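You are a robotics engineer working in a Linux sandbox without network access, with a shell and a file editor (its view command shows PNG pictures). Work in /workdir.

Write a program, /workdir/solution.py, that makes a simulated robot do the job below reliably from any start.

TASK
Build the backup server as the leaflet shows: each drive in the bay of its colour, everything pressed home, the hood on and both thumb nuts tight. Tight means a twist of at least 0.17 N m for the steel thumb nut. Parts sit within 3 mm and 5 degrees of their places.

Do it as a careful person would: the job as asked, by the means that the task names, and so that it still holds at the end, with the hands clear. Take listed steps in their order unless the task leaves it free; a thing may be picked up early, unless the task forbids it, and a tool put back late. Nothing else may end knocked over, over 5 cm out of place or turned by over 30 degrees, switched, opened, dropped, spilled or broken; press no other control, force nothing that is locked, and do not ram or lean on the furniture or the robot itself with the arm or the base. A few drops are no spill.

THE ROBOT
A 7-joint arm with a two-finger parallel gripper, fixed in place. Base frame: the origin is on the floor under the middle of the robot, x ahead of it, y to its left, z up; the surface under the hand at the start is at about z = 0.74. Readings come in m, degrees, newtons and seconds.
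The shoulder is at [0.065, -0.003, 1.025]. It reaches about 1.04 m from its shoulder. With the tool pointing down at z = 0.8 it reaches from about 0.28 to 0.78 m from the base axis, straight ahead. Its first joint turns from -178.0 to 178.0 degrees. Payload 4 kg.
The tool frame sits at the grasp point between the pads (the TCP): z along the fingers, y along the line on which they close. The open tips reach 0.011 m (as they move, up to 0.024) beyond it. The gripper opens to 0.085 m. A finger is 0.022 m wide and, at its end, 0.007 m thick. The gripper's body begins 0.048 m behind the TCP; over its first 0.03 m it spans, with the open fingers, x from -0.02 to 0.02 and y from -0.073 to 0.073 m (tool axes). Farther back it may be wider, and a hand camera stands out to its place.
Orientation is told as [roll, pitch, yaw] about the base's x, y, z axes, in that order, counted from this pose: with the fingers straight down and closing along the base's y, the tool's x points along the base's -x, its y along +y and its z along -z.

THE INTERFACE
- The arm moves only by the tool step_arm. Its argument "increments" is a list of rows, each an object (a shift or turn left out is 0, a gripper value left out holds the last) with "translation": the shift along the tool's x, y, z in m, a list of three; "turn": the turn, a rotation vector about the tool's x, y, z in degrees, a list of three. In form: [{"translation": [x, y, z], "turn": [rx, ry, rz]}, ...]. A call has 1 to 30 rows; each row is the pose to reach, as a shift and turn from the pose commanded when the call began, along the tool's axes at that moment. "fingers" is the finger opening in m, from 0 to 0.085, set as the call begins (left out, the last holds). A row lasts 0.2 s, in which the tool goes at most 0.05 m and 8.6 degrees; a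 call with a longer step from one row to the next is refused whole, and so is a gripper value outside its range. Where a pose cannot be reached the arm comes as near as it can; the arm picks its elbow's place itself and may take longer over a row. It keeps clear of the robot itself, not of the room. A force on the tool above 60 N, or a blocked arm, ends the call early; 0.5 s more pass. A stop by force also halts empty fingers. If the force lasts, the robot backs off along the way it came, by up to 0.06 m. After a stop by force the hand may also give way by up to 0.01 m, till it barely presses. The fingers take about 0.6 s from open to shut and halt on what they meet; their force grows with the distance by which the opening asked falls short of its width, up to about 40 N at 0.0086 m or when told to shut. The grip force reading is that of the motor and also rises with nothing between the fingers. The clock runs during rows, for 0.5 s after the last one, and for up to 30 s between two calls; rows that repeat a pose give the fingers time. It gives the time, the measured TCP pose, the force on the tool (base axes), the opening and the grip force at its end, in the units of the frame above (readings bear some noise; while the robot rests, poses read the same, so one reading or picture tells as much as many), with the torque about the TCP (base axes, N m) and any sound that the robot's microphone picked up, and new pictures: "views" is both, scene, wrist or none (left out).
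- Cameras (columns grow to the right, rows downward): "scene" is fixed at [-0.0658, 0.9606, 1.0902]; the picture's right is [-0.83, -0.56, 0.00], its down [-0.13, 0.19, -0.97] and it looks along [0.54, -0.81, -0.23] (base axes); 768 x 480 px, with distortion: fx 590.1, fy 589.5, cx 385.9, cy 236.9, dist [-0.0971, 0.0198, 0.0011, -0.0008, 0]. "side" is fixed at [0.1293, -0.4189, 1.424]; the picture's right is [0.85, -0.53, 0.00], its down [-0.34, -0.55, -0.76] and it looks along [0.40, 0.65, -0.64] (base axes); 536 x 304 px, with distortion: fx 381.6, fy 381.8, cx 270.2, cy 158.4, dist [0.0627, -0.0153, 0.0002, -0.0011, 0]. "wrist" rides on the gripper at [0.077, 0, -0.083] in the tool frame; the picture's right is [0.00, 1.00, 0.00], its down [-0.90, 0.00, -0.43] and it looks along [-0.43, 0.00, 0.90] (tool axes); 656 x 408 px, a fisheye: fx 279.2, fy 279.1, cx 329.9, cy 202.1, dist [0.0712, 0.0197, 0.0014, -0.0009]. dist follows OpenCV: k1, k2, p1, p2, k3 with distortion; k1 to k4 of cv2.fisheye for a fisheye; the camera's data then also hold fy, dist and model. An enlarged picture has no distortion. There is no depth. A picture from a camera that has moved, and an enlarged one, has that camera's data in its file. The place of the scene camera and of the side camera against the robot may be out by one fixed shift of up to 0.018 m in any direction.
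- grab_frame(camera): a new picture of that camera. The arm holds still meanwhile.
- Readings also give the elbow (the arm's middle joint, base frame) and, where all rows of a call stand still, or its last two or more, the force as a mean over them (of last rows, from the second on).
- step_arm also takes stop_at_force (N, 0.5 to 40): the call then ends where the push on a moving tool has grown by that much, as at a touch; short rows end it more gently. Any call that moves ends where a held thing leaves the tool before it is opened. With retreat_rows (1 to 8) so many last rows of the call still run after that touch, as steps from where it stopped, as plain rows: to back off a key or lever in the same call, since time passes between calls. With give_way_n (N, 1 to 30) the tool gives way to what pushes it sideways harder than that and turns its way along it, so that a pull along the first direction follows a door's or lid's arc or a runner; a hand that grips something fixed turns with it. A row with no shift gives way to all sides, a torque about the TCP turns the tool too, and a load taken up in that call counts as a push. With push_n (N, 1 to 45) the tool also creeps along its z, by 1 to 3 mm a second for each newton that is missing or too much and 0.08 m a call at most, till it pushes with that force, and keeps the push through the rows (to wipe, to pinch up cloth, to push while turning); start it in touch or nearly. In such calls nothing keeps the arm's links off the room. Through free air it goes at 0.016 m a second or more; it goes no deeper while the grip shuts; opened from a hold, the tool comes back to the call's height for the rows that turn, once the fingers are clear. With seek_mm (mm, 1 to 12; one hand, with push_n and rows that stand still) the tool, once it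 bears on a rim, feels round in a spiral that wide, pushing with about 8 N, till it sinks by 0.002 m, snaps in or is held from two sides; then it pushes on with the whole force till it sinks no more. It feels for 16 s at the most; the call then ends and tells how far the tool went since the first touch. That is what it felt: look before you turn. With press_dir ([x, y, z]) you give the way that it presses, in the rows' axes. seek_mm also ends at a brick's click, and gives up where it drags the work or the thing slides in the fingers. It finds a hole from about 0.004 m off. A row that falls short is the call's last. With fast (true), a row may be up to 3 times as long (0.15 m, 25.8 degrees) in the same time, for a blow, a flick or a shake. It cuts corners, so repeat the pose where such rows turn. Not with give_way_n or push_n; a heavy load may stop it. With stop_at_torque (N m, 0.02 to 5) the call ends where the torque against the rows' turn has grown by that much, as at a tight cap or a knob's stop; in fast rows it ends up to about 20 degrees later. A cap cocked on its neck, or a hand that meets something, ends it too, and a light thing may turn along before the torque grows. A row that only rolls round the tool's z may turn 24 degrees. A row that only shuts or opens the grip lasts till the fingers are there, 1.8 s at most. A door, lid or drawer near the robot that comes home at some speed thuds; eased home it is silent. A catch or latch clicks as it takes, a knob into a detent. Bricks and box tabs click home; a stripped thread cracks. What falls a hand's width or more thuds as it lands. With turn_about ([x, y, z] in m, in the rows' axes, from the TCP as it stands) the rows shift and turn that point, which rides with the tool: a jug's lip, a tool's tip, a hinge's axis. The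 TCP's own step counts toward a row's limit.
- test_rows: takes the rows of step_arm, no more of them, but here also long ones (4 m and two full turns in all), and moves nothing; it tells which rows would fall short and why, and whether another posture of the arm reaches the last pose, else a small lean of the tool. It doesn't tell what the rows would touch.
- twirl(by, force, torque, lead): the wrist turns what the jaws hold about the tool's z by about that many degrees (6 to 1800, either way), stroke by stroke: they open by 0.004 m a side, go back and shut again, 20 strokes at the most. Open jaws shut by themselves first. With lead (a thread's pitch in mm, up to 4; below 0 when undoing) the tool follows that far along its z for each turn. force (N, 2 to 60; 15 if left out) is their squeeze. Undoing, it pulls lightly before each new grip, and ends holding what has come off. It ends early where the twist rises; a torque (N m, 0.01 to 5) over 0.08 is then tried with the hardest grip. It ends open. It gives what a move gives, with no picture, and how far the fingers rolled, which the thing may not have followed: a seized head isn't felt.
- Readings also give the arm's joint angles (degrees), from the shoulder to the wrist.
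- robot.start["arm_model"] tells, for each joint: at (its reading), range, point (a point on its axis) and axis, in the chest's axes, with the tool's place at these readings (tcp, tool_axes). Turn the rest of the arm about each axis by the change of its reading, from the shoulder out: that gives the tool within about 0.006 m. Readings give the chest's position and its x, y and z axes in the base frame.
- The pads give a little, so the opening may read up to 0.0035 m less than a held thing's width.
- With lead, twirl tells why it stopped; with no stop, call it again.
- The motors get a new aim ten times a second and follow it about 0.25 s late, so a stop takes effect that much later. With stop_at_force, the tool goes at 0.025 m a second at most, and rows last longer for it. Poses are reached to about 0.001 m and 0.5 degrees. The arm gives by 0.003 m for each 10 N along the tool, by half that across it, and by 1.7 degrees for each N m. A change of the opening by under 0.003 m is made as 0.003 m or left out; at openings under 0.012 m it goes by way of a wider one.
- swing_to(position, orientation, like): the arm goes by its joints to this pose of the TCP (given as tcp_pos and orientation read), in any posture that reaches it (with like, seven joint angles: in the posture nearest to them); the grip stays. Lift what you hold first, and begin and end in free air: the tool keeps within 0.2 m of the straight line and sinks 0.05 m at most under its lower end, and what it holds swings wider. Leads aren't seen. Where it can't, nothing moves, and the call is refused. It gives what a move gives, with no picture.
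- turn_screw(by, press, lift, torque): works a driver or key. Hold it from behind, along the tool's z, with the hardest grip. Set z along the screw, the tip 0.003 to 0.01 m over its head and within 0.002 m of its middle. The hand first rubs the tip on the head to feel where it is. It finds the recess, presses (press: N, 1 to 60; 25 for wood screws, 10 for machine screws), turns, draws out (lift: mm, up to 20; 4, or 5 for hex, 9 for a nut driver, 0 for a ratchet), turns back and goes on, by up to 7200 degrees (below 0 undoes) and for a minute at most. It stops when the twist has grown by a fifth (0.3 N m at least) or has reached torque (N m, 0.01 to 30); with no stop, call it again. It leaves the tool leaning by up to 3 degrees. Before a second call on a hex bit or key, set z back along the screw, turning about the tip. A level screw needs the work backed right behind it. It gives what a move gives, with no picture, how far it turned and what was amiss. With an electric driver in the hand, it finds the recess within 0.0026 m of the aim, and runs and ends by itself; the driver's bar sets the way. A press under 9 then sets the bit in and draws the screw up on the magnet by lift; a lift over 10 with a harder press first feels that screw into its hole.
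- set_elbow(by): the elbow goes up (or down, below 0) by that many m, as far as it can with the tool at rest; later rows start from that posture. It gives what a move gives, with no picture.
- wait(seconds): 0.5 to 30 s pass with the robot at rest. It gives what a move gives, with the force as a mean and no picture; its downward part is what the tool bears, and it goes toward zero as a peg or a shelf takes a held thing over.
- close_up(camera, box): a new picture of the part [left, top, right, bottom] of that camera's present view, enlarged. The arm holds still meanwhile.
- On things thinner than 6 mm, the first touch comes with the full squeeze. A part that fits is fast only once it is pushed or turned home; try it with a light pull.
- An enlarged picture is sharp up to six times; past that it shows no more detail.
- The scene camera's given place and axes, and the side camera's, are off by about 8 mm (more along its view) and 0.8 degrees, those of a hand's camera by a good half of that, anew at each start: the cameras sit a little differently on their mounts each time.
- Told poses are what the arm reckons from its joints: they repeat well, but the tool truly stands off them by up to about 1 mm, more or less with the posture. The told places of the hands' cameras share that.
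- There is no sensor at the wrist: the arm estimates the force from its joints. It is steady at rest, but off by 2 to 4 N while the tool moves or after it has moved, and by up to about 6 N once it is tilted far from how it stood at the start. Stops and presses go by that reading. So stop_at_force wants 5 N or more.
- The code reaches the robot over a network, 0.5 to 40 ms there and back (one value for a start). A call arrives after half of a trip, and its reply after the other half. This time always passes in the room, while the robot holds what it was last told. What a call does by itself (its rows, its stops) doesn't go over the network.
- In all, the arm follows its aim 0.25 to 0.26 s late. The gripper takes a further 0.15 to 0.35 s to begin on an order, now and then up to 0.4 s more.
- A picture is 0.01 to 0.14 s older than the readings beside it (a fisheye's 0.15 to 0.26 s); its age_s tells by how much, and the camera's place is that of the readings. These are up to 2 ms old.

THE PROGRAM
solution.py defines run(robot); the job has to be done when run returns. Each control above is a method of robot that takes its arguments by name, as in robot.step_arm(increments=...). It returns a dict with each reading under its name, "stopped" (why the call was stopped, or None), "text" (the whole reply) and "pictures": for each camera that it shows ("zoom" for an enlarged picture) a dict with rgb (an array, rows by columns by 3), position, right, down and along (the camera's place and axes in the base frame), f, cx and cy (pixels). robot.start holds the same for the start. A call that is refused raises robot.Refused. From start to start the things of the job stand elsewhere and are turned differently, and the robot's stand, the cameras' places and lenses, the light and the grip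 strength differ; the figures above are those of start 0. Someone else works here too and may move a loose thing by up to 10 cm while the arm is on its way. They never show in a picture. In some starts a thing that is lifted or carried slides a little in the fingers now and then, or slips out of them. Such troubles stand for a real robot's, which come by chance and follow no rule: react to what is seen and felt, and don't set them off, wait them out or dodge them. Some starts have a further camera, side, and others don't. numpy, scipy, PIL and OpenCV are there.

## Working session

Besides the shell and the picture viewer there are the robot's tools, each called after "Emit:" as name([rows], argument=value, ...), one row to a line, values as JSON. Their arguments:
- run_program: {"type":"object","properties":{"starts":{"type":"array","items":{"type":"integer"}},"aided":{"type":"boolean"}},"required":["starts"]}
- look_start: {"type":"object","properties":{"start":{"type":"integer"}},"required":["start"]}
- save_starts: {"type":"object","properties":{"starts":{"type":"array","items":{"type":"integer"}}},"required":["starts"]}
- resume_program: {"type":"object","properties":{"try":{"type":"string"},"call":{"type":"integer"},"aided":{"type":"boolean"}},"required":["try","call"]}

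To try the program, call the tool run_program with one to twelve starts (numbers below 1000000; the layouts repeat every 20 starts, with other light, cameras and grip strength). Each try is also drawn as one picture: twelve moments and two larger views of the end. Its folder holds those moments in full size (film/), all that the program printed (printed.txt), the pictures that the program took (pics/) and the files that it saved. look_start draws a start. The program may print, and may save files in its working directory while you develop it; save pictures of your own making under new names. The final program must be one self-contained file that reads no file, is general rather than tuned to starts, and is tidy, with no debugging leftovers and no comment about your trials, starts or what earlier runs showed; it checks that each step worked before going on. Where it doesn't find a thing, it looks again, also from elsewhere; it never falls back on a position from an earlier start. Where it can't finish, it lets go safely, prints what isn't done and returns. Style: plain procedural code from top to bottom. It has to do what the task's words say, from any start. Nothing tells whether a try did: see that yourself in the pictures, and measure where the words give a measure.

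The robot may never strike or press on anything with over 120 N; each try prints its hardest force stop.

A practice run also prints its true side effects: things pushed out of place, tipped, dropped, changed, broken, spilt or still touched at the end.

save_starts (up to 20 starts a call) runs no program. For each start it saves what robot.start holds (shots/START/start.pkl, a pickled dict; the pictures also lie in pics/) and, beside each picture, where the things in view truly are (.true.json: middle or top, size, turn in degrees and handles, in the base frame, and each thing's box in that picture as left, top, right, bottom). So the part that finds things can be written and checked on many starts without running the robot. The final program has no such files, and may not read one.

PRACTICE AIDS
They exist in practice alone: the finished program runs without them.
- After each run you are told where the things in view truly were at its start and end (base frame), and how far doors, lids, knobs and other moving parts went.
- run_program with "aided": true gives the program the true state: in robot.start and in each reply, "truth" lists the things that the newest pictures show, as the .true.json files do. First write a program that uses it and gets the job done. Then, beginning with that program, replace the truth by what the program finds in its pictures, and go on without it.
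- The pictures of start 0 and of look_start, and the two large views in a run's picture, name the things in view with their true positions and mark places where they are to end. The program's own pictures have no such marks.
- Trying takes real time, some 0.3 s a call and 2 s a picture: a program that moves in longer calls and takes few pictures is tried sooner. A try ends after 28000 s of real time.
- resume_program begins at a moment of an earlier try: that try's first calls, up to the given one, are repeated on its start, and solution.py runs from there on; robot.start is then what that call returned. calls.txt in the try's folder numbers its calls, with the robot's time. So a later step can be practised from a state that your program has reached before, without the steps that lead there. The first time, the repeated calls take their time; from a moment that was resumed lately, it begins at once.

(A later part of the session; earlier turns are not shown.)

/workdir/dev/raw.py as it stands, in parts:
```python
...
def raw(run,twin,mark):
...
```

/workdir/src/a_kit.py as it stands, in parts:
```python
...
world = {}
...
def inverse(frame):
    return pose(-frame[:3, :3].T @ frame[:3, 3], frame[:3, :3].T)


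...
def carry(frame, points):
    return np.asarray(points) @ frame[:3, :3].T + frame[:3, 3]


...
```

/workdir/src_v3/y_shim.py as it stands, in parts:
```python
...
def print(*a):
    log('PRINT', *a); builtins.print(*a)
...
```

```bash
cd /workdir && cat src/g_plan.py src/h_job.py
```

```text
# ---------------------------------------------------------------- choosing grasps

def pad_area(kind, tool, width):
    """How many square millimetres of a pad bear on the part; the tool is given in the part's frame."""
    pad = np.stack(np.meshgrid(np.arange(-10.5, 11), [0], -np.arange(0.5, 30)), -1).reshape(-1, 3) * MM + UP * tip_reach(width)
    return np.sum((np.abs(carry(tool, pad)) < size_of(kind) / 2).all(1))


def grips(kind, frame):
    """Ways to hold a part that stands or lies at that pose: (cost, the tool in the part's frame, width)."""
    size, depth = size_of(kind), KINDS[kind]['depth'] * MM
    leans = (0, 7, -7, 15, -15, 22, -22, 30, -30, 38, -38, 45, -45, 52, -52, 60, -60, 75, -75, 90, -90, 105, -105, 135, -135, 180)
    along_and_round = [(0, 0), (0, 90), (0, -90)]
    if kind == 'hood':
        along_and_round = [(offset, 0) for offset in (0, 0.01, -0.01, 0.02, -0.02)]
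        along_and_round += [(0, roll) for roll in (15, -15, 25, -25, 38, -38)]
    for yaw, lean, (offset, roll) in itertools.product(range(0, 360, 15 if kind == 'nut' else 90), leans, along_and_round):
        axes = tool_axes(yaw) @ turn([roll, 0, 0]) @ turn([0, lean, 0])
        slope = angle(frame[:3, :3] @ axes[:, 2], -UP)
        width = size[0] - 0.6 * MM if kind == 'nut' and not roll else np.abs(axes[:, 1]) @ size
        if slope > 62 or width > 0.076 or abs(roll) == 90 and abs(lean) > (0 if kind == 'nut' else 38):
            continue
        for short in (0, 0.2, 0.4):
            if axes[2, 2] < -0.45:
                tips = UP * (size[2] / 2 - (0.6 - short) * depth) + axes[:, 2] * 0.4 * depth + (0, offset, 0)
            else:
                thickness = np.min(size / (np.abs(axes[:, 2]) + 1e-6))
                tips = axes[:, 2] * (min(thickness, depth) * (1 - short) - thickness / 2)
            tool = pose(tips - axes[:, 2] * tip_reach(width), axes)
            over = lowest_point(hand_boxes(frame @ tool, width)[:4]) - ground_under(frame[:3, 3])
            tool = shifted(tool, frame[2, :3] * max(1.2 * MM - over, 0))
            area = pad_area(kind, tool, width)
            if area >= 6:
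                across = 0.3 if kind == 'sink' and yaw % 180 else 20 * (width - min(size[:2])) * (kind != 'nut')
                cost = slope / 40 + 60 * abs(offset) + abs(roll) / 10 * (kind == 'hood') + 2 * short + across + 30 / area
                yield cost, tool, width


def room_for(name, frame, grip, fixed, gaps, least=0.5 * MM):
    """How far to open the fingers beyond the part to come down on it at that pose, and what that costs; or None."""
    _, grasp, width = grip
    tool, body = frame @ grasp, part_boxes(world['parts'][name]['kind'], frame)
    joints = joints_for(tool)
    if joints is None or joints_for(shifted(tool, UP * 0.045)) is None:
        return None
    options = []
    for gap in gaps:
        hand = hand_boxes(tool, width + 2 * gap) + hand_boxes(tool, width)[:4]
        room = min(clearance(hand, fixed + body[1:], way_out(tool) * 0.12), clearance(hand[4:-4], body[:1]))
        if room > least:
            cost = max(4 - room / MM, 0) / 3 + (gaps[0] - gap) * 60 + max(abs(joints[6]) - 90, 0) / 300
            options.append((cost, width + 2 * gap))
        if room > 4 * MM:
            break
    return min(options, default=None)


def takeable(name, frame, least):
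    """The grips with which the hand can take the part at that pose: (cost, grip, opening), the simplest first."""
    part, fixed = world['parts'][name], obstacles([name])
    options = []
    for grip in grips(part['kind'], frame):
        room = room_for(name, frame, grip, fixed, [gap * MM for gap in (7, 4.5, 2.5)], least)
        if room:
            tool = frame @ grip[1]
            refusals = sum(abs(tool[:3, 1] @ other[:3, 1]) > 0.8 and apart(tool, other)[0] < 0.02 for other in part['refused'])
            options.append((grip[0] + room[0] + 2 * refusals, grip, room[1]))
    return sorted(options, key=lambda option: option[0])


def entry_height(name):
    """How far over its seat a part is when it meets its slot or stud."""
    if name == 'hood':
        return STUD_TOP * MM - HOOD_SEAT * MM + standing_height('hood')
    return (STUD_TOP + 7.5 - NUT_SEAT if name in STUDS else SLOTS[name][4] - FLOOR) * MM


def rim_height(name):
    """How far over its seat a part is held up if it misses its way in."""
    return (STUD_TOP - HOOD_TOP + 3) * MM if name == 'hood' else entry_height(name)


def hover_over(name, goal, held, seated):
    """The tool's pose with the part just over its goal."""
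    return within_reach(shifted(goal, UP * (0.013 + (entry_height(name) if seated else 0.018))) @ inverse(held))


def best_move(name, frame, options, place, seated=False):
    """The simplest of these grips that takes the part from that pose to the place: (grip, opening, its turn there); or None."""
    kind, fixed = world['parts'][name]['kind'], obstacles([name])
    moves = []
    for (cost, grip, opening), (k, twist) in itertools.product(options, enumerate(symmetries(kind))):
        goal = place @ pose(axes=twist)
        slope = angle((goal @ grip[1])[:3, 2], -UP)
        upset = kind in ('memory', 'stick', 'filter', 'drive') and k > 0 and frame[2, 2] > 0.8
        askew = abs(grip[1][2, 1]) > 0.01
        if slope < 63 and not (seated and askew):
            moves.append((cost + 3 * upset + slope / 80 + apart(goal, frame)[1] / 600, grip, opening, twist))
    best, least, dead_ends = None, np.inf, 0
    for cost, grip, opening, twist in sorted(moves, key=lambda move: move[0]):
        if cost >= least or dead_ends > 8:
            break
        goal, held = place @ pose(axes=twist), inverse(grip[1])
        room = room_for(name, goal, grip, fixed, [3 * MM, 2 * MM])
        height = entry_height(name) + 0.015 if seated else 0
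        if room and cost + room[0] < least and joints_for(shifted(goal @ grip[1], UP * height)) is not None:
            if route(shifted(frame @ grip[1], UP * 0.03), hover_over(name, goal, held, seated), (name, held, grip[2])):
                best, least = (grip, opening, twist), cost + room[0]
            else:
                dead_ends += 1
    return best


def resting_places(name, frame):
    """Places to put a part down for a new grip: empty holders, then free spots, upright and as it lies now."""
    kind = world['parts'][name]['kind']
    others = loose_boxes([name])
    for stand_kind, stand in sorted(world['stands'], key=lambda stand: apart(stand[1], frame)[0]):
        if stand_kind == kind and clearance(part_boxes(kind, stand), others) > 3 * MM:
            yield stand
    tilt = pose(axes=frame[:3, :3] if frame[2, 2] < 0.8 else np.eye(3))
    face = np.abs(tilt[2, :3]).argmax()
    flat = turn(unit(np.cross(tilt[:3, face] * tilt[2, face], UP)) * angle(tilt[:3, face] * tilt[2, face], UP)) @ tilt[:3, :3]
    spots = [carry(world['board'], (x, y, 0)) for x in np.arange(-0.11, 0.1, 0.025) for y in np.arange(-0.36, 0.37, 0.025)]
    spots.sort(key=lambda spot: np.linalg.norm(spot - frame[:3, 3]) + np.linalg.norm(spot - world['base'][:3, 3]))
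    fixed = obstacles([name])[2:]
    for axes in [np.eye(3)] * (kind in ('sink', 'fan', 'hood', 'nut')) + [flat] * int(frame[2, 2] < 0.8):
        used = []
        for spot, yaw in itertools.product(spots, range(0, 360, 45)):
            place = pose(spot, turn(UP * yaw) @ axes)
            place = shifted(place, UP * (spot[2] - lowest_point(part_boxes(kind, place))))
            fresh = all(yaw != other[1] or np.linalg.norm(spot - other[0]) > 0.06 for other in used)
            if fresh and len(used) < 40 and clearance(part_boxes(kind, place), fixed) > (0.012 if kind == 'hood' else 0.03):
                used.append((spot, yaw))
                yield place


def plan_move(name, frame, detours=2, least=0.5 * MM):
    """A grip and a goal for the part at that pose: its seat (None), or else a place from which it gets there.

    `least` is the room that the hand must have as it takes the part."""
    options = takeable(name, frame, least)
    move = best_move(name, frame, options, seat_of(name), seated=True)
    if move or not detours or not options:
        return move and (*move, None)
    for place in resting_places(name, frame):
        if detours < 2 and place[2, 2] < 0.8:
            break
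        move = best_move(name, frame, options, place)
        if move and plan_move(name, place @ pose(axes=move[2]), int(place[2, 2] < 0.8)):
            return (*move, place)
    return None


# ---------------------------------------------------------------- picking and placing

def top_of(name):
    part = world['parts'][name]
    return part['pose'][2, 3] + np.abs(part['pose'][2, :3]) @ size_of(part['kind']) / 2


def holding(width):
    return max(width - 5 * MM, 1.5 * MM) < world['reading']['grip_width'] < width + 3 * MM


def let_go():
    """Opens the fingers just clear of whatever is between them and leaves upward."""
    set_fingers(world['reading']['grip_width'] + 6 * MM)
    rise(0.04, way_out(world['tool']), stop_at_force=12)


def still_there(name):
    """A last look from just over a part; less will do where a new search has found it at the same place."""
    part = world['parts'][name]
    view = snapshot(part['pose'][:3, 3], 0.025 + max(size_of(part['kind'])) / 2)
    edges, cover = model_of(part['kind'])[0], known_boxes([name])
    found, share = fit_edges([view], edges, part['pose'], np.array([0.7 * MM] * 3 + [0.4] * 3), cover, (1.2 * MM, 0.7 * MM))
    again = np.linalg.norm(part['pose'][:3, 3] - part['checked']) < 3 * MM
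    part['checked'] = part['pose'][:3, 3]
    return (share + 1.5 * balance([view], found, edges, cover)) / 2 > (0.3 if again else DOUBTFUL)


def pick_up(name, grip, opening):
    """Takes the part and lifts it a little; returns the load, or None with the hand clear."""
    part = world['parts'][name]
    _, grasp, width = grip
    tool = part['pose'] @ grasp
    way = way_out(tool)
    height = np.clip(top_of(name) + 0.022 - lowest_point(hand_boxes(tool, opening)), 0.03, 0.06)
    set_fingers(opening)
    if travel(within_reach(shifted(tool, way * height))):
        rise(0.03)
        part['pose'] = None
        return None
    if not still_there(name):
        return None
    if slide(tool, stop_at_force=9) and apart(world['tool'], tool)[0] > 2.5 * MM:
        part['refused'].append(tool)
        rise(0.05, way)
        return None
    set_fingers(0)
    part.update(handled=True, fast=False, presses=0)
    held = pose((inverse(world['tool']) @ part['pose'])[:3, 3] * [1, 0, 1], inverse(grasp)[:3, :3])
    if not holding(width) or rise(0.03, stop_at_force=20) or not holding(width):
        let_go()
        return None
    return name, held, width


def set_down(load, goal):
    """Carries the load to a resting place and lowers it till it bears; False if it didn't get there."""
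    name, held, width = load
    hover = hover_over(name, goal, held, False)
    travel(hover, load)
    if apart(world['tool'], hover)[0] > 0.025 or not holding(width):
        return False
    down = shifted(goal, -UP * MM) @ inverse(held)
    for force in (6, 8, 10):
        if holding(width) and apart(world['tool'], down)[0] > 4 * MM:
            slide(down, stride=0.004, stop_at_force=force)
    return holding(width)


def bring_over_seat(load, twist):
    """Carries the load to just over its seat and looks where the base now stands; False if it didn't get there."""
    name, held, width = load
    for _ in range(3):
        goal = seat_of(name) @ pose(axes=twist)
        hover = hover_over(name, goal, held, True)
        stop = travel(hover, load)
        if stop == 'no way there' or not holding(width):
            return False
        if stop:
            rise(0.015, stop_at_force=15)
        if apart(world['tool'], hover)[0] > 0.04:
            continue
        view = snapshot(carry(world['base'], (0, 0, 0.05)), 0.13) if name == 'hood' else snapshot(goal[:3, 3] + UP * 0.02, 0.09)
        follow_base([view], loose_boxes([name], opaque=True) + part_boxes(world['parts'][name]['kind'], world['tool'] @ held)[:3])
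        if np.linalg.norm((seat_of(name) - goal)[:3, 3]) < 5 * MM:
            return holding(width)
    return False


def insert(load, twist):
    """Lowers the load into its slot or onto its studs, feels for the way in where it catches, and presses it home.

    False if it stays on the rim or leaves the hand."""
    name, held, width = load
    part = world['parts'][name]
    goal = seat_of(name) @ pose(axes=twist)
    world['snapped'] = False

    def height():
        return (world['tool'] @ held)[2, 3] - goal[2, 3]

    def is_fast():
        return world['snapped'] if KINDS[part['kind']].get('latch') else name not in STUDS and abs(height()) < 3 * MM
    for spiral in (4, 9):
        if not slide(shifted(goal, UP * (entry_height(name) + 5 * MM)) @ inverse(held), stop_at_force=12):
            slide(goal @ inverse(held), stride=0.004, stop_at_force=7)
        if holding(width) and (height() > rim_height(name) - 3 * MM or name in STUDS):
            press(8, seek_mm=spiral)
        if holding(width) and name not in STUDS:
            press(18, give_way_n=2)
        if holding(width) and name not in STUDS and height() < 0.013 and not is_fast():
            press(40, give_way_n=2)
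        if not holding(width):
            return False
        press(2, rows=6, give_way_n=2)
        part['fast'] = is_fast()
        if part['fast'] or height() < rim_height(name) - 3 * MM:
            return True
        rise(0.012, stop_at_force=15)
    return False


def move_part(name):
    """Takes a part from where it is to its seat, or to a place for a better grip; puts it back if it can't."""
    part = world['parts'][name]
    origin = part['pose']
    move = plan_move(name, origin) or plan_move(name, origin, least=-4.5 * MM)
    if move is None:
        take_stock()
        part['pose'] = origin
        return
    grip, opening, twist, place = move
    load = pick_up(name, grip, opening)
    if load is None:
        return
    placed = bring_over_seat(load, twist) and insert(load, twist) if place is None else set_down(load, place @ pose(axes=twist))
    if not placed and holding(load[2]) and not set_down(load, origin) and holding(load[2]):
        rise(TABLE_Z - lowest_point(moving_boxes(world['tool'], load, slid=False)), stop_at_force=6)
    end = world['tool'] @ load[1]
    if holding(load[2]):
        part['pose'] = end
    elif np.linalg.norm((end - origin)[:2, 3]) > 0.07:
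        part['pose'] = shifted(end, UP * (ground_under(end[:3, 3]) + standing_height(part['kind']) - end[2, 3]))
    let_go()
    if place is None and not placed:
        follow_base(look_round(name, seat_of(name), 0.14), loose_boxes(opaque=True))


# ---------------------------------------------------------------- making parts fast

def check_seat(name):
    """Looks at the base and at a part that should be in its seat; False if the part isn't clearly seen there."""
    part = world['parts'][name]
    if part['pose'] is None or np.linalg.norm((part['pose'] - seat_of(name))[:2, 3]) > 0.012:
        return False
    views = look_round(name, seat_of(name), 0.1)
    base = follow_base(views, loose_boxes(opaque=True)) if len(views) == 2 else None
    if base is None:
        return False
    seen = base @ inverse(world['base'])
    guess = shifted(seen @ seat_of(name), UP * 2 * MM)
    leeway = leeways(1, 3, 0.5 if part['fast'] else 1.5, 8 if name in STUDS else 1)
    found, sureness = closest_fit(views, name, guess[None], leeway)
    if sureness < (DOUBTFUL if part['fast'] else SURE):
        return False
    part['pose'] = nearest_twin(part['kind'], inverse(seen) @ found, part['pose'], True)
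    return height_in_seat(name) is not None


def height_in_seat(name):
    """How high a part stands over its seat; None if it is not well in its slot or on its stud."""
    part, seat = world['parts'][name], seat_of(name)
    offset = (part['pose'] - seat)[:3, 3]
    askew, highest = apart(nearest_twin(part['kind'], part['pose'], seat), seat)[1] > 4.5, max(rim_height(name) - 4 * MM, 5 * MM)
    if name in STUDS:
        askew, highest = angle(part['pose'][:3, 2], UP) > 10, 0.012
    return None if askew or np.hypot(*offset[:2]) > 2.8 * MM or not -3 * MM < offset[2] < highest else offset[2]


def pressing_pose(name):
    """The tool's pose with the tips of the shut fingers on top of a seated part; None if there is no room."""
    seat, fixed = seat_of(name), obstacles([name])
    top = seat[:3, 3] + UP * size_of(world['parts'][name]['kind'])[2] / 2
    for lean, spin in itertools.product((0, 10, -10, 20, -20, 30, -30, 40, -40), (180, 90, 270, 0)):
        axes = tool_axes(tilt_and_yaw(seat[:3, :3])[1] + spin) @ turn([0, lean, 0])
        tool = pose(top - axes[:, 2] * tip_reach(0) + axes[:, 0] * 0.011 * np.sign(np.round(axes[2, 0], 2)), axes)
        hand = hand_boxes(shifted(tool, -UP * 5 * MM), 0)
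        if joints_for(shifted(tool, UP * 0.012)) is not None and clearance(hand, fixed, UP * 0.1) > 3 * MM:
            return tool
    return None


def press_on_top(name, height):
    """Presses a part home from above, slowly, and feels whether it is down. A latch that stays silent is tried twice."""
    part, tool = world['parts'][name], pressing_pose(name)
    latch = KINDS[part['kind']].get('latch')
    set_fingers(0)
    world['snapped'] = False
    if tool is None or travel(within_reach(shifted(tool, UP * (height + 0.012)))):
        return rise(0.03)
    if slide(shifted(tool, -UP * 0.016), stride=0.002, stop_at_force=40):
        press(8, rows=5)
    down = abs((world['tool'] - tool)[2, 3]) < 3 * MM
    if down and latch and not (part['fast'] or world['snapped']):
        press(45)
        rise(-4 * MM, hold=3)
        press(2, rows=6)
    part['fast'] = part['fast'] or world['snapped'] or down and (not latch or part['presses'] > 1)
    rise(0.03)


def tighten(name, height):
    """Runs a nut down its stud until the twist has risen.

    A hand that must lean to reach the nut creeps off it, so it turns a little at a time and is set back in between."""
    part = world['parts'][name]
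    spot = np.append(seat_of(name)[:2, 3], top_of(name) - 8 * MM)
    inward = unit(np.cross(UP, spot - world['shoulder']))
    yaw = np.degrees(np.arctan2(*(spot - world['shoulder'])[1::-1])) + 180
    for lean in np.arange(0, 15, 0.5):
        axes = tool_axes(yaw, -inward * lean)
        tool = pose(spot - axes[:, 2] * tip_reach(0.0235), axes)
        if joints_for(tool) is not None:
            break
    set_fingers(0.036)
    stop = travel(within_reach(shifted(tool, UP * 0.02))) or slide(tool, stop_at_force=9)
    amount = 100 if lean else 900
    for turned in range(amount, 3601, amount):
        stop = stop or take_reading(world['robot'].twirl(by=amount, force=15, torque=TWIST, lead=PITCH / MM))['stopped']
        if lean and not stop:
            slide(shifted(tool, -UP * min(turned / 360 * PITCH, height)), fingers=0.036)
    part['fast'] = bool(stop) and 'torque asked for' in stop
    set_fingers(0.036)
    rise(0.04, stop_at_force=12)


def install(name):
    """Brings a part home, whatever happens to it on the way; False if that can't be done."""
    part = world['parts'][name]
    for _ in range(14):
        if not check_seat(name) and not locate(name):
            return False
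        height = height_in_seat(name)
        if height is not None and part['fast'] and height < min(2 + part['presses'], 5) * MM:
            part.update(home=True, pose=seat_of(name))
            return True
        if height is None or part['presses'] > 3:
            move_part(name)
            continue
        part['presses'] += 1
        if name in STUDS:
            tighten(name, height)
        else:
            press_on_top(name, height)
    return False


def run(robot):
    wake_up(robot)
    if not find_base():
        print('Not done: the server base was not found.')
        return
    take_stock()
    for name, _, _ in STEPS:
        if not install(name):
            break
    rise(0.05)
    left = [name for name, part in world['parts'].items() if not part['home']]
    print('Not done: ' + ', '.join(left) + '.' if left else 'The server is built.')
```

```bash
cd /workdir && cat dev/raw.py dev/ed.py dev/L.sh dev/sum.py dev/off.py dev/resume_head.py src/y_shim.py
```

```text
exec(open('/workdir/dev/r1.py').read().split("if __name__")[0])
def raw(run,twin,mark):
    load('runs/'+twin,False)
    st=pickle.load(open('runs/'+twin+'/views.pkl','rb'))['marks'][mark][1]
    world.update(st)
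    calls=[int(l.split()[0]) for l in open('runs/'+run+'/calls.txt') if 'close_up' in l]
    fs=sorted(glob.glob('runs/'+run+'/pics/*zoom.png'),key=lambda f:int(os.path.basename(f).split('_')[0]))
    V=[]
    for c,f in zip(calls,fs):
        j=json.load(open(f[:-3]+'json')); cam=camera_of(j)
        u,_,vt=np.linalg.svd(cam[:3,:3]); cam[:3,:3]=u@vt
        n=cv2.imread(f).shape[0]/2; ray=cam[:3,:3]@[(n-j['cx'])/j['f'],(n-j['cy'])/j['f'],1]; t=(cam[2,3]-0.755)/-ray[2]
        V.append(dict(call=c,file=f,told=cam,f=j['f'],middle=np.array([j['cx'],j['cy']]),opening=0.085,aim=cam[:3,3]+t*ray,tool=cam@inverse(world['mount'])))
    return V

def at(V,*calls): return [pic(v) for c in calls for v in V if v['call']==c]
def sub(f,a,b):
    f='/workdir/src/'+f; s=open(f).read(); assert s.count(a)==1,(f,s.count(a),a); open(f,'w').write(s.replace(a,b))
def fn(f,name,new):
    """replace a whole top-level function"""
    import re
    f='/workdir/src/'+f; s=open(f).read()
    m=re.search(r'^def %s\(.*?(?=^\n\n|\Z)'%name,s,re.S|re.M); assert m,name
    open(f,'w').write(s[:m.start()]+new.strip('\n')+'\n'+s[m.end():])
L () 
{ 
    awk -F'[][ ]' -v a=$2 -v b=$3 '$2>=a && $2<=b' runs/$1/log.txt | grep -v "PIC \|CLOSEST" | sed 's/step_ increme=//; s/ [0-9]*s\]/]/; s/stopped in row/row/; s/the force on the tool changed by as much as was.*/touch/' | cut -c1-${4:-210}
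}
import re,sys,glob
for f in sys.argv[1:]:
    print('##',f)
    for block in open(f+'/log.txt').read().split('=== INSTALL ')[1:]:
        name=block.split('\n')[0]; out=[]
        for l in block.split('\n'):
            m=re.match(r'\[(\d+) \d+s\] (.*)',l)
            if not m: continue
            c,t=m.groups()
            if t.startswith('=== DROPPED'): out=['DROP@%s %s'%(c,'src' if 'source' in t else 'seat')]
            elif 'left the tool' in t: out.append('SLIP@'+c)
            elif t.startswith('RECOGNISE'):
                s=re.search(r' (\d\.\d\d) ',t).group(1); e=re.search(r'ERR \[(.*?)\].*tilt (\S+)',t)
                d=sum(float(x)**2 for x in e.group(1).split())**.5 if e else -1
                out.append('R%s/%.0f%s'%(s[1:] if s[0]=='0' else '1.',d,'' if not e or e.group(2)=='0/0' or d>8 else '('+e.group(2)+')'))
            elif t.startswith('PLAN'): out.append('noplan' if ' None ' in t[:len(name)+12] else 'P'+re.search(r"'w (\d+)",t).group(1)+('' if "'None')" in t else 'via'))
            elif t.startswith('TAKE_STOCK'): out.append('S')
            elif t.startswith('STILL_THERE') and 'False' in t: out.append('!still')
            elif t.startswith('PICK_UP') and 'FAILED' in t: out.append('!pick@'+c)
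            elif t.startswith(('BRING','SET_DOWN')) and 'FAILED' in t: out.append('!'+t[:5].lower()+'@'+c)
            elif t.startswith('INSERT'): out.append('!ins@'+c if 'FAILED' in t else 'I*' if 'fast True' in t else 'I')
            elif t.startswith('PRESS_ON'): out.append('press'+'*'*('True' in t))
            elif t.startswith('TIGHTEN'): out.append('T' if 'True' in t else '!T')
            elif t.startswith('CHECK_SEAT') and 'True' in t:
                e=re.search(r'h (\S+) ERR \[(.*?)\].*tilt (\S+)',t)
                if e: out.append('h%s%s'%(e.group(1),'' if sum(float(x)**2 for x in e.group(2).split())<6 and float(e.group(3).split('/')[1])<4 else '[%s|%s]'%(','.join('%.0f'%float(x) for x in e.group(2).split()),e.group(3))))
            elif t.startswith('=== FAILED'): out.append('FAILED@'+c)
            elif 'above 60' in t or 'blocked' in t or re.search(r'force.* \d+ ?N',t): out.append('FORCE@'+c)
        s=' '.join(out)
        if not re.fullmatch(r'R\S+ P\d+ I\*? (h\S+ )?(T )?h-?[01]\.\d',s): print(' ',name[:8]+':',s[:420])
import glob,pickle,json,cv2,numpy as np,time,sys,os
for f in sorted(glob.glob('/workdir/src/[a-m]_*.py')): exec(compile(open(f).read(),f,'exec'))
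sys.path.insert(0,'/workdir/dev')
from mont import mont
def load(run,rgb=True):
    d=pickle.load(open(run+'/views.pkl','rb')); V=d['views']
    fs=sorted(glob.glob(run+'/pics/*zoom.png'),key=lambda f:int(os.path.basename(f).split('_')[0]))
    fs=fs[-len(V):] if len(fs)>len(V) else fs
    for v,f in zip(V,fs):
        v['file']=f
        if rgb: v['rgb']=cv2.imread(f)[:,:,::-1].copy()
    world.clear()
    world.update(mount=d.get('mount'),mount_error=np.zeros(6),base=None,board=None,stands=[],surveys=0,snapped=False,shoulder=np.array([.06,0,1.025]),links=[.4208,.3143,.3095],reach=0.717,opening=.085,
        reading={'grip_width':.085},parts={name: dict(kind=kind, colour=colour, pose=None, home=False,handled=False,fast=False,looks=0,presses=0,refused=[],checked=np.zeros(3)) for name, kind, colour in STEPS})
    return V
def pic(v):
    if 'rgb' not in v: v['rgb']=cv2.imread(v['file'])[:,:,::-1].copy()
    return v
def restore(v):
    world.update(pickle.loads(pickle.dumps(v['state']))); world['tool']=v['tool']; world['reading']={'grip_width':v['opening']}
def truths(V):
    T={}
    for v in V:
        for t in v['truth'] or []: T[(t['name'],tuple(t.get('centre',())))]=t
    return list(T.values())
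def draw(v,frame,edges,cover=(),col=(0,255,255),im=None,sc=1,all=False):
    if im is None: im=cv2.resize(np.clip(v['rgb'][:,:,::-1]*1.5,0,255).astype(np.uint8),None,fx=sc,fy=sc,interpolation=cv2.INTER_CUBIC)
    e=edges if all else edges[in_sight(v,frame,edges,cover)]
    for a,b in project(v,carry(frame,e[:,:2])):
        cv2.line(im,tuple(((a+.5)*sc*16-8).astype(int)),tuple(((b+.5)*sc*16-8).astype(int)),col,1,cv2.LINE_AA,4)
    return im
def fmt(T):
    t,y=tilt_and_yaw(T[:3,:3]); return '%s yaw %.1f tilt %s'%(np.round(T[:3,3]*1000,1),y,np.round(t[:2],1))
NAMES={'cooling fan':'fan','dust filter':'filter','clear server hood':'hood','memory module':'memory','heat sink':'sink','boot stick':'stick','steel thumb nut':'nut'}
def kind_of(t): return 'drive' if 'disk drive' in t['name'] else NAMES.get(t['name'])
def tpose(t):
    k=kind_of(t); c=np.array(t['centre'],float)
    if k=='hood': c[2]+=0.0705
    return pose(c,turn(UP*(t['yaw']+90)))

def restore_state(robot, run_dir, call):
    """state as of the newest picture at or before that call"""
    d = pickle.load(open('/workdir/' + run_dir + '/views.pkl', 'rb'))
    cands = [(v['call'], v['state']) for v in d['views'] if v['call'] <= call] + [m for m in d['marks'].values() if m[0] <= call]
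    st = sorted(cands, key=lambda c: c[0])[-1][1]
    world.update(st); world['robot'] = robot
    DEV['calls'] = call
    reply = robot.grab_frame(camera='wrist'); world['lens'] = reply['pictures']['wrist']
    take_reading(robot.wait(seconds=0.5))
    for p in world['parts'].values():
        for k, v in dict(refused=[], blocked=0).items(): p.setdefault(k, v)


# ---- development shim
import builtins, pickle, time, traceback, sys
_log = open('log.txt', 'a')
_t0 = time.time()
DEV = dict(calls=0, truth={}, views=[], last=None)
np.set_printoptions(suppress=True, linewidth=250, precision=1)
def log(*a):
    builtins.print('[%d %.0fs]' % (DEV['calls'], time.time() - _t0), *a, file=_log, flush=True)
def print(*a):
    log('PRINT', *a); builtins.print(*a)
_KNOWN = ('clock','tcp_pos','orientation','contact_force','torque','grip_width','gripper_force','joint angles','elbow','chest','joints allow','mean force','stopped','stops so')
def _f(T):
    if T is None: return 'None'
    t, y = tilt_and_yaw(T[:3, :3] if T[2, 2] > -.3 else T[:3, :3] @ TOOL_DOWN); return '%s y%.1f t%s' % (T[:3, 3] * 1000, y, t[:2])
class Spy:
    def __init__(self, robot):
        self._r = robot; self.Refused = robot.Refused; self.start = robot.start
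        DEV['truth0'] = robot.start.get('truth')
    def __getattr__(self, name):
        f = getattr(self._r, name)
        def call(**kw):
            r = f(**kw); DEV['calls'] += 1
            if r.get('truth') is not None and (r.get('pictures') or name == 'close_up'): DEV['last'] = r['truth']
            if 'tcp_pos' in r and name != 'close_up':
                o = ' '.join('%s=%s' % (k[:7], round(float(v), 4) if k != 'increments' else len(v)) for k, v in kw.items() if k not in ('like', 'position', 'orientation', 'press_dir', 'views'))
                log('  ', name[:5], o, 't%.0f' % r['clock'], np.array(r['tcp_pos']) * 1000, r['orientation'], 'F', r['contact_force'], 'w%.1f' % (r['grip_width'] * 1000), 'J', np.round(r['joint angles']).astype(int).tolist(),
                    (r['stopped'] or '')[:70], [l[:160] for l in r['text'].split('\n') if l and not l.startswith(_KNOWN)] or '')
            return r
        return call
_snapshot = snapshot
def _state():
    return pickle.loads(pickle.dumps({k: x for k, x in world.items() if k not in ('robot', 'reading', 'lens')}))
def snapshot(*a, **k):
    v = _snapshot(*a, **k)
    v['call'] = DEV['calls']; v['truth'] = DEV['last']
    fr = sys._getframe(1); tag = []
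    while fr and len(tag) < 4:
        tag.append(fr.f_code.co_name); fr = fr.f_back
    DEV['views'].append(dict({k: x for k, x in v.items() if k != 'rgb'}, tag=tag, args=a, state=_state()))
    log('   PIC', len(DEV['views']) - 1, tag[:3])
    return v
_NAMES = {'fan': 'cooling fan', 'filter': 'dust filter', 'hood': 'clear server hood', 'memory': 'memory module', 'sink': 'heat sink', 'stick': 'boot stick', 'nut': 'steel thumb nut'}
def _true(name, T):
    if T is None or not DEV['last']: return ''
    k = 'base' if name == 'base' else world['parts'][name]['kind']
    ts = [t for t in DEV['last'] if t['name'] == _NAMES.get(k, 'server base' if k == 'base' else name.replace(' ', ' disk '))]
    if not ts: return 'TRUE unseen'
    p = carry(T, (0, 0, {'hood': -.0705, 'base': .075}.get(k, 0)))
    t = min(ts, key=lambda t: np.linalg.norm(p - t['centre']))
    return 'ERR %s dyaw %.1f tilt %.0f/%s' % ((p - t['centre']) * 1000, (tilt_and_yaw(T[:3, :3])[1] - t['yaw']) % 180 - 90, angle(T[:3, 2], UP), t['tilt'])
def _wrap(fn, show):
    g = globals()[fn]
    def w(*a, **k):
        t = time.process_time(); r = g(*a, **k)
        log(fn.upper(), show(a, r), '(%.0fs)' % (time.process_time() - t) if time.process_time() - t > 3 else ''); return r
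    globals()[fn] = w
_wrap('recognise', lambda a, r: '%s %.2f %s %s' % (a[1], r[1], _f(r[0]), _true(a[1], r[0])))
_wrap('closest_fit', lambda a, r: ' . %s n%d %.2f %s' % (a[1], len(a[2]), r[1], _true(a[1], r[0])))
_wrap('follow_base', lambda a, r: '%s %s' % (_f(r), _true('base', r)))
_wrap('take_stock', lambda a, r: ' '.join('%s:%s' % (n[:6], None if p['pose'] is None else (p['pose'][:2, 3] * 1000).astype(int)) for n, p in world['parts'].items() if not p['home']) + ' stands %d' % len(world['stands']))
_wrap('find_base', lambda a, r: '%s %s %s' % (r, _f(world['base']), world['mount_error'] * [1e3, 1e3, 1e3, 1, 1, 1]))
_wrap('still_there', lambda a, r: '%s %s %s' % (a[0], r, _true(a[0], world['parts'][a[0]]['pose'])))
_wrap('pick_up', lambda a, r: '%s %s' % (a[0], 'FAILED' if r is None else 'ok'))
_wrap('press_on_top', lambda a, r: '%s %s' % (a[0], world['parts'][a[0]]['fast']))
_wrap('check_seat', lambda a, r: '%s %s %s' % (a[0], r, '' if not r else 'h %.1f %s' % (height_in_seat(a[0]) * 1e3, _true(a[0], world['parts'][a[0]]['pose']))))
_wrap('tighten', lambda a, r: '%s %s' % (a[0], world['parts'][a[0]]['fast']))
_wrap('bring_over_seat', lambda a, r: '%s %s %s' % (a[0][0], r or 'FAILED', _true(a[0][0], world['tool'] @ a[0][1])))
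_wrap('set_down', lambda a, r: '%s %s' % (a[0][0], r or 'FAILED'))
_wrap('insert', lambda a, r: '%s %s fast %s %s' % (a[0][0], r or 'FAILED', world['parts'][a[0][0]]['fast'], (world['tool'] @ a[0][1] - seat_of(a[0][0]))[:3, 3] * 1000))
_plan_move = plan_move
def plan_move(name, frame, detours=2, least=0.0005):
    t = time.process_time(); r = _plan_move(name, frame, detours, least)
    if detours == 2: log('PLAN', name, r and ('cost %.1f' % r[0][0], _f(frame @ r[0][1]), 'w %.0f open %.0f' % (r[0][2] * 1e3, r[1] * 1e3), 'twist %.0f' % np.linalg.norm(turn_vector(r[2])), _f(r[3])), '%.0fs' % (time.process_time() - t))
    return r
_install = install
def install(name):
    log('=== INSTALL', name); DEV.setdefault('marks', {})[name] = (DEV['calls'], _state())
    r = _install(name); log('=== DONE' if r else '=== FAILED', name)
    _save(); return r
def _save(): pickle.dump(dict(views=DEV['views'], truth0=DEV['truth0'], marks=DEV.get('marks')), open('views.pkl', 'wb'))
_run = run
def run(robot):
    try:
        _run(Spy(robot))
    except Exception:
        log(traceback.format_exc()); raise
    finally:
        _save()
    log('END')
```

```bash
cd /workdir && ls runs/027_start109 | head; head -c 600 runs/027_start109/calls.txt; echo; cat runs/027_start109/printed.txt | tail -5; cat dev/p1.py dev/p3.py
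```

```text
calls.txt
film
film.png
pics
printed.txt
solution.py
1 2.1 s step_arm
2 9.0 s swing_to
3 11.4 s step_arm
4 11.4 s close_up
5 14.4 s step_arm
6 14.4 s close_up
7 17.0 s step_arm
8 17.0 s close_up
9 21.0 s step_arm
10 21.0 s close_up
11 23.3 s step_arm
12 23.3 s close_up
13 28.8 s step_arm
14 28.8 s close_up
15 32.2 s step_arm
16 32.2 s close_up
17 37.9 s step_arm
18 37.9 s close_up
19 40.3 s step_arm
20 40.3 s close_up
21 42.2 s step_arm
22 42.2 s close_up
23 44.2 s step_arm
24 44.3 s close_up
25 46.4 s step_arm
26 46.4 s close_up
27 48.7 s step_arm
28 48.7 s close_up
29 50.9 s step_arm
30 50.9 s close_up
31 53.0 s step_arm
32 53.1 s close_up
33 
The server is built.
# offline planner test on the layouts
exec(open('/workdir/dev/off.py').read())
def layout(s):
    load('runs/017_start23',False); world['mount']=pickle.load(open('runs/017_start23/views.pkl','rb'))['mount']; seen={}
    for f in sorted(glob.glob(f'shots/{s}/pics/*.true.json')):
        for t in json.load(open(f))['things']: seen[(t['name'],tuple(t.get('centre',[0])))]=t
    b=[t for t in seen.values() if t['name']=='red disk drive'][0]
    world['base']=pose((b['centre'][0]-.035,b['centre'][1]+.227,.748)); world['board']=world['base']@pose((-.05,0,0))
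    for t in seen.values():
        k=kind_of(t)
        if not k: continue
        n=[n for n,p in world['parts'].items() if p['kind']==k and p['pose'] is None and (k!='drive' or p['colour'] in t['name'])][0]
        f=tpose(t)
        if t['tilt']: f=pose(f[:3,3],turn([.17*t['tilt']*(t['tilt']>20),-t['tilt'],0]))
        remember(n,f)
    note_stand('fan',world['base']@pose((-.11,-.2,.03)))
if __name__=='__main__':
  for s in map(int,sys.argv[1:]):
    layout(s); out=[]; t0=time.time()
    for n,k,c in STEPS:
        p=world['parts'][n]
        for it in range(3):
            m=plan_move(n,p['pose'])
            if m is None: out.append(n+' NONE'); break
            grip,op,tw,place=m; tool=p['pose']@grip[1]; goal=(seat_of(n) if place is None else place)@pose(axes=tw); held=inverse(grip[1])
            world['reading']['grip_width']=world['opening']=op
            r0=route(pose((.45,.15,1.05),tool_axes(190)),within_reach(shifted(tool,UP*.04)))
            r1=True
            l0,l1=angle(tool[:3,2],-UP),angle((goal@grip[1])[:3,2],-UP)
            if l0>1 or l1>1 or place is not None or not r0 or not r1 or grip[2]>min(size_of(k)[:2])+.001 or op-grip[2]<.013:
                out.append('%s l%.0f/%.0f w%.0f+%.0f%s%s%s'%(n[:6],l0,l1,grip[2]*1e3,(op-grip[2])*1e3,'' if place is None else ' VIA '+fmt(inverse(world['base'])@goal),'' if r0 else ' NOROUTE0','' if r1 else ' NOROUTE1'))
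            p['pose']=goal; p['handled']=True
            if place is None: p['home']=True; break
    print(s,round(time.time()-t0),' | '.join(out),flush=True)
exec(open('/workdir/dev/r1.py').read().split("if __name__")[0])
F=pickle.load(open('v/fits.pkl','rb'))
for a in sys.argv[1:]:
    run,call,name=a.split(':'); views,place=case('runs/'+run,int(call))
    if a not in F: F[a]=recognise(views,name,place)[0]; pickle.dump(F,open('v/fits.pkl','wb'))
    fr=F[a]; t=time.time(); world['parts'][name]['pose']=fr
    n=len(list(grips(world['parts'][name]['kind'],fr))); o=takeable(name,fr,-.0045); m=plan_move(name,fr) or plan_move(name,fr,least=-.0045)
    print(a,fmt(inverse(world['base'])@fr),'grips',n,'takeable',len(o),m and ('cost %.1f w %.0f'%(m[0][0],m[0][2]*1e3),fmt(fr@m[0][1]@pose(axes=TOOL_DOWN)),m[3] is not None and fmt(m[3])),'%.0fs'%(time.time()-t))
```

```bash
cd /workdir && cat > /tmp/a.py <<'E'
exec(open('/workdir/dev/raw.py').read())
V=raw('027_start109','028_start109','fan')
print(fmt(world['base']))
for v in V:
    print(v['call'],np.round(carry(inverse(world['base']),v['aim'])*1000), np.round(v['tool'][:3,3]*1000))
E
python /tmp/a.py | sed -n 1,70p; python dev/sum.py runs/028_start109; grep -n "INSTALL" runs/028_start109/log.txt
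```

```text
[710.5 280.7 748.1] yaw 0.2 tilt [0. 0.]
4 [-142.  -75.    7.] [ 537.  201. 1122.]
6 [14. -2.  7.] [676. 280. 979.]
8 [30. -2.  7.] [609. 279. 952.]
10 [  2. -17.   7.] [701. 313. 965.]
12 [ 7. 11.  7.] [695. 226. 974.]
14 [ 9. -1.  7.] [695. 260. 982.]
16 [  9. -11.   7.] [688. 308. 980.]
18 [-123.  428.    7.] [ 622.  556. 1019.]
20 [-125.  322.    7.] [ 529.  574. 1057.]
22 [-123.  215.    7.] [ 572.  475. 1061.]
24 [-123.  109.    7.] [ 530.  378. 1057.]
26 [-123.    1.    7.] [ 635.  281. 1059.]
28 [-125. -106.    7.] [ 530.  183. 1058.]
30 [-121. -213.    7.] [ 634.   85. 1058.]
32 [-125. -319.    7.] [ 531.  -11. 1056.]
34 [-122. -428.    7.] [ 636. -110. 1056.]
36 [-125.  224.    7.] [544. 453. 963.]
38 [-123.  225.    7.] [592. 451. 965.]
42 [-126.  216.    7.] [585. 498. 826.]
48 [-32.  16.   7.] [679. 330. 840.]
58 [-19.  66.   7.] [615. 258. 977.]
60 [-37.  49.   7.] [691. 323. 988.]
62 [-175.  224.    7.] [494. 453. 965.]
64 [-178.  225.    7.] [570. 446. 964.]
68 [-175.  215.    7.] [535. 500. 824.]
74 [-59.   7.   7.] [652. 333. 840.]
84 [-46.  66.   7.] [588. 258. 977.]
86 [-56.  55.   7.] [ 635.  325. 1003.]
88 [-41.  53.   7.] [538. 316. 975.]
90 [-77.  57.   7.] [686. 301. 988.]
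92 [-107. -329.    7.] [ 531. -127.  971.]
94 [-111. -330.    7.] [616. -92. 990.]
98 [-111. -343.    7.] [600. -55. 839.]
106 [-35. -84.   7.] [600. 138. 978.]
110 [-65. -93.   7.] [691. 205. 991.]
112 [ -74. -207.    7.] [536.  14. 968.]
114 [ -83. -208.    7.] [658.  17. 972.]
116 [-124.  430.    7.] [ 532.  654. 1053.]
118 [-125.  324.    7.] [ 571.  513. 1050.]
120 [-125.  215.    7.] [ 530.  476. 1058.]
122 [-125.  109.    7.] [ 637.  361. 1056.]
124 [-125.    2.    7.] [ 530.  280. 1058.]
126 [-120. -105.    7.] [ 634.  183. 1058.]
128 [-124. -212.    7.] [ 531.   86. 1057.]
130 [-122. -321.    7.] [ 636.  -12. 1057.]
132 [-124. -426.    7.] [ 531. -110. 1055.]
134 [ -90. -349.    7.] [585.  -9. 967.]
136 [ -81. -345.    7.] [637. -20. 973.]
140 [ -85. -349.    7.] [621. -71. 812.]
151 [-161. -330.    7.] [ 487. -100.  968.]
153 [-156. -331.    7.] [ 561. -121.  972.]
157 [-158. -335.    7.] [554. -79. 812.]
163 [-50. -91.   7.] [659. 171. 849.]
173 [-46. -91.   7.] [662. 194. 962.]
175 [-54. -88.   7.] [661. 187. 962.]
177 [-137.  335.    7.] [497. 539. 964.]
179 [-139.  335.    7.] [554. 544. 962.]
183 [-142.  332.    7.] [564. 611. 825.]
189 [-43. -29.   7.] [657. 252. 830.]
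198 [-21. -24.   7.] [547. 232. 966.]
200 [-59. -33.   7.] [701. 255. 987.]
202 [-112. -107.    7.] [443. 176. 954.]
204 [-126. -108.    7.] [571. 177. 955.]
208 [-130.  -98.    7.] [584. 174. 855.]
214 [-30. -69.   7.] [727. 211. 870.]
222 [ 46. -63.   7.] [610. 191. 980.]
224 [ 21. -76.   7.] [696. 228. 966.]
226 [ -96. -259.    7.] [507.  74. 964.]
228 [-114. -256.    7.] [625.  56. 990.]
## runs/028_start109
  near mem: R1./1 P4 I* R1./1(0/1)
  green dr: R1./0 P15 FORCE@232 I* h0.2
  yellow d: R1./1 P15 FORCE@257 I* h-0.5
  orange d: R1./0 P15 FORCE@282 I* h0.6
  red driv: R1./1 P15 FORCE@307 I* h-0.8
37:[34 115s] === INSTALL far memory
77:[60 222s] === INSTALL near memory
123:[90 332s] === INSTALL boot stick
162:[115 392s] === INSTALL heat sink
201:[140 451s] === INSTALL fan
240:[165 511s] === INSTALL filter
278:[189 566s] === INSTALL blue drive
317:[214 630s] === INSTALL green drive
356:[239 690s] === INSTALL yellow drive
395:[264 748s] === INSTALL orange drive
434:[289 812s] === INSTALL red drive
473:[314 880s] === INSTALL hood
513:[340 999s] === INSTALL near nut
612:[420 1528s] === INSTALL far nut
```

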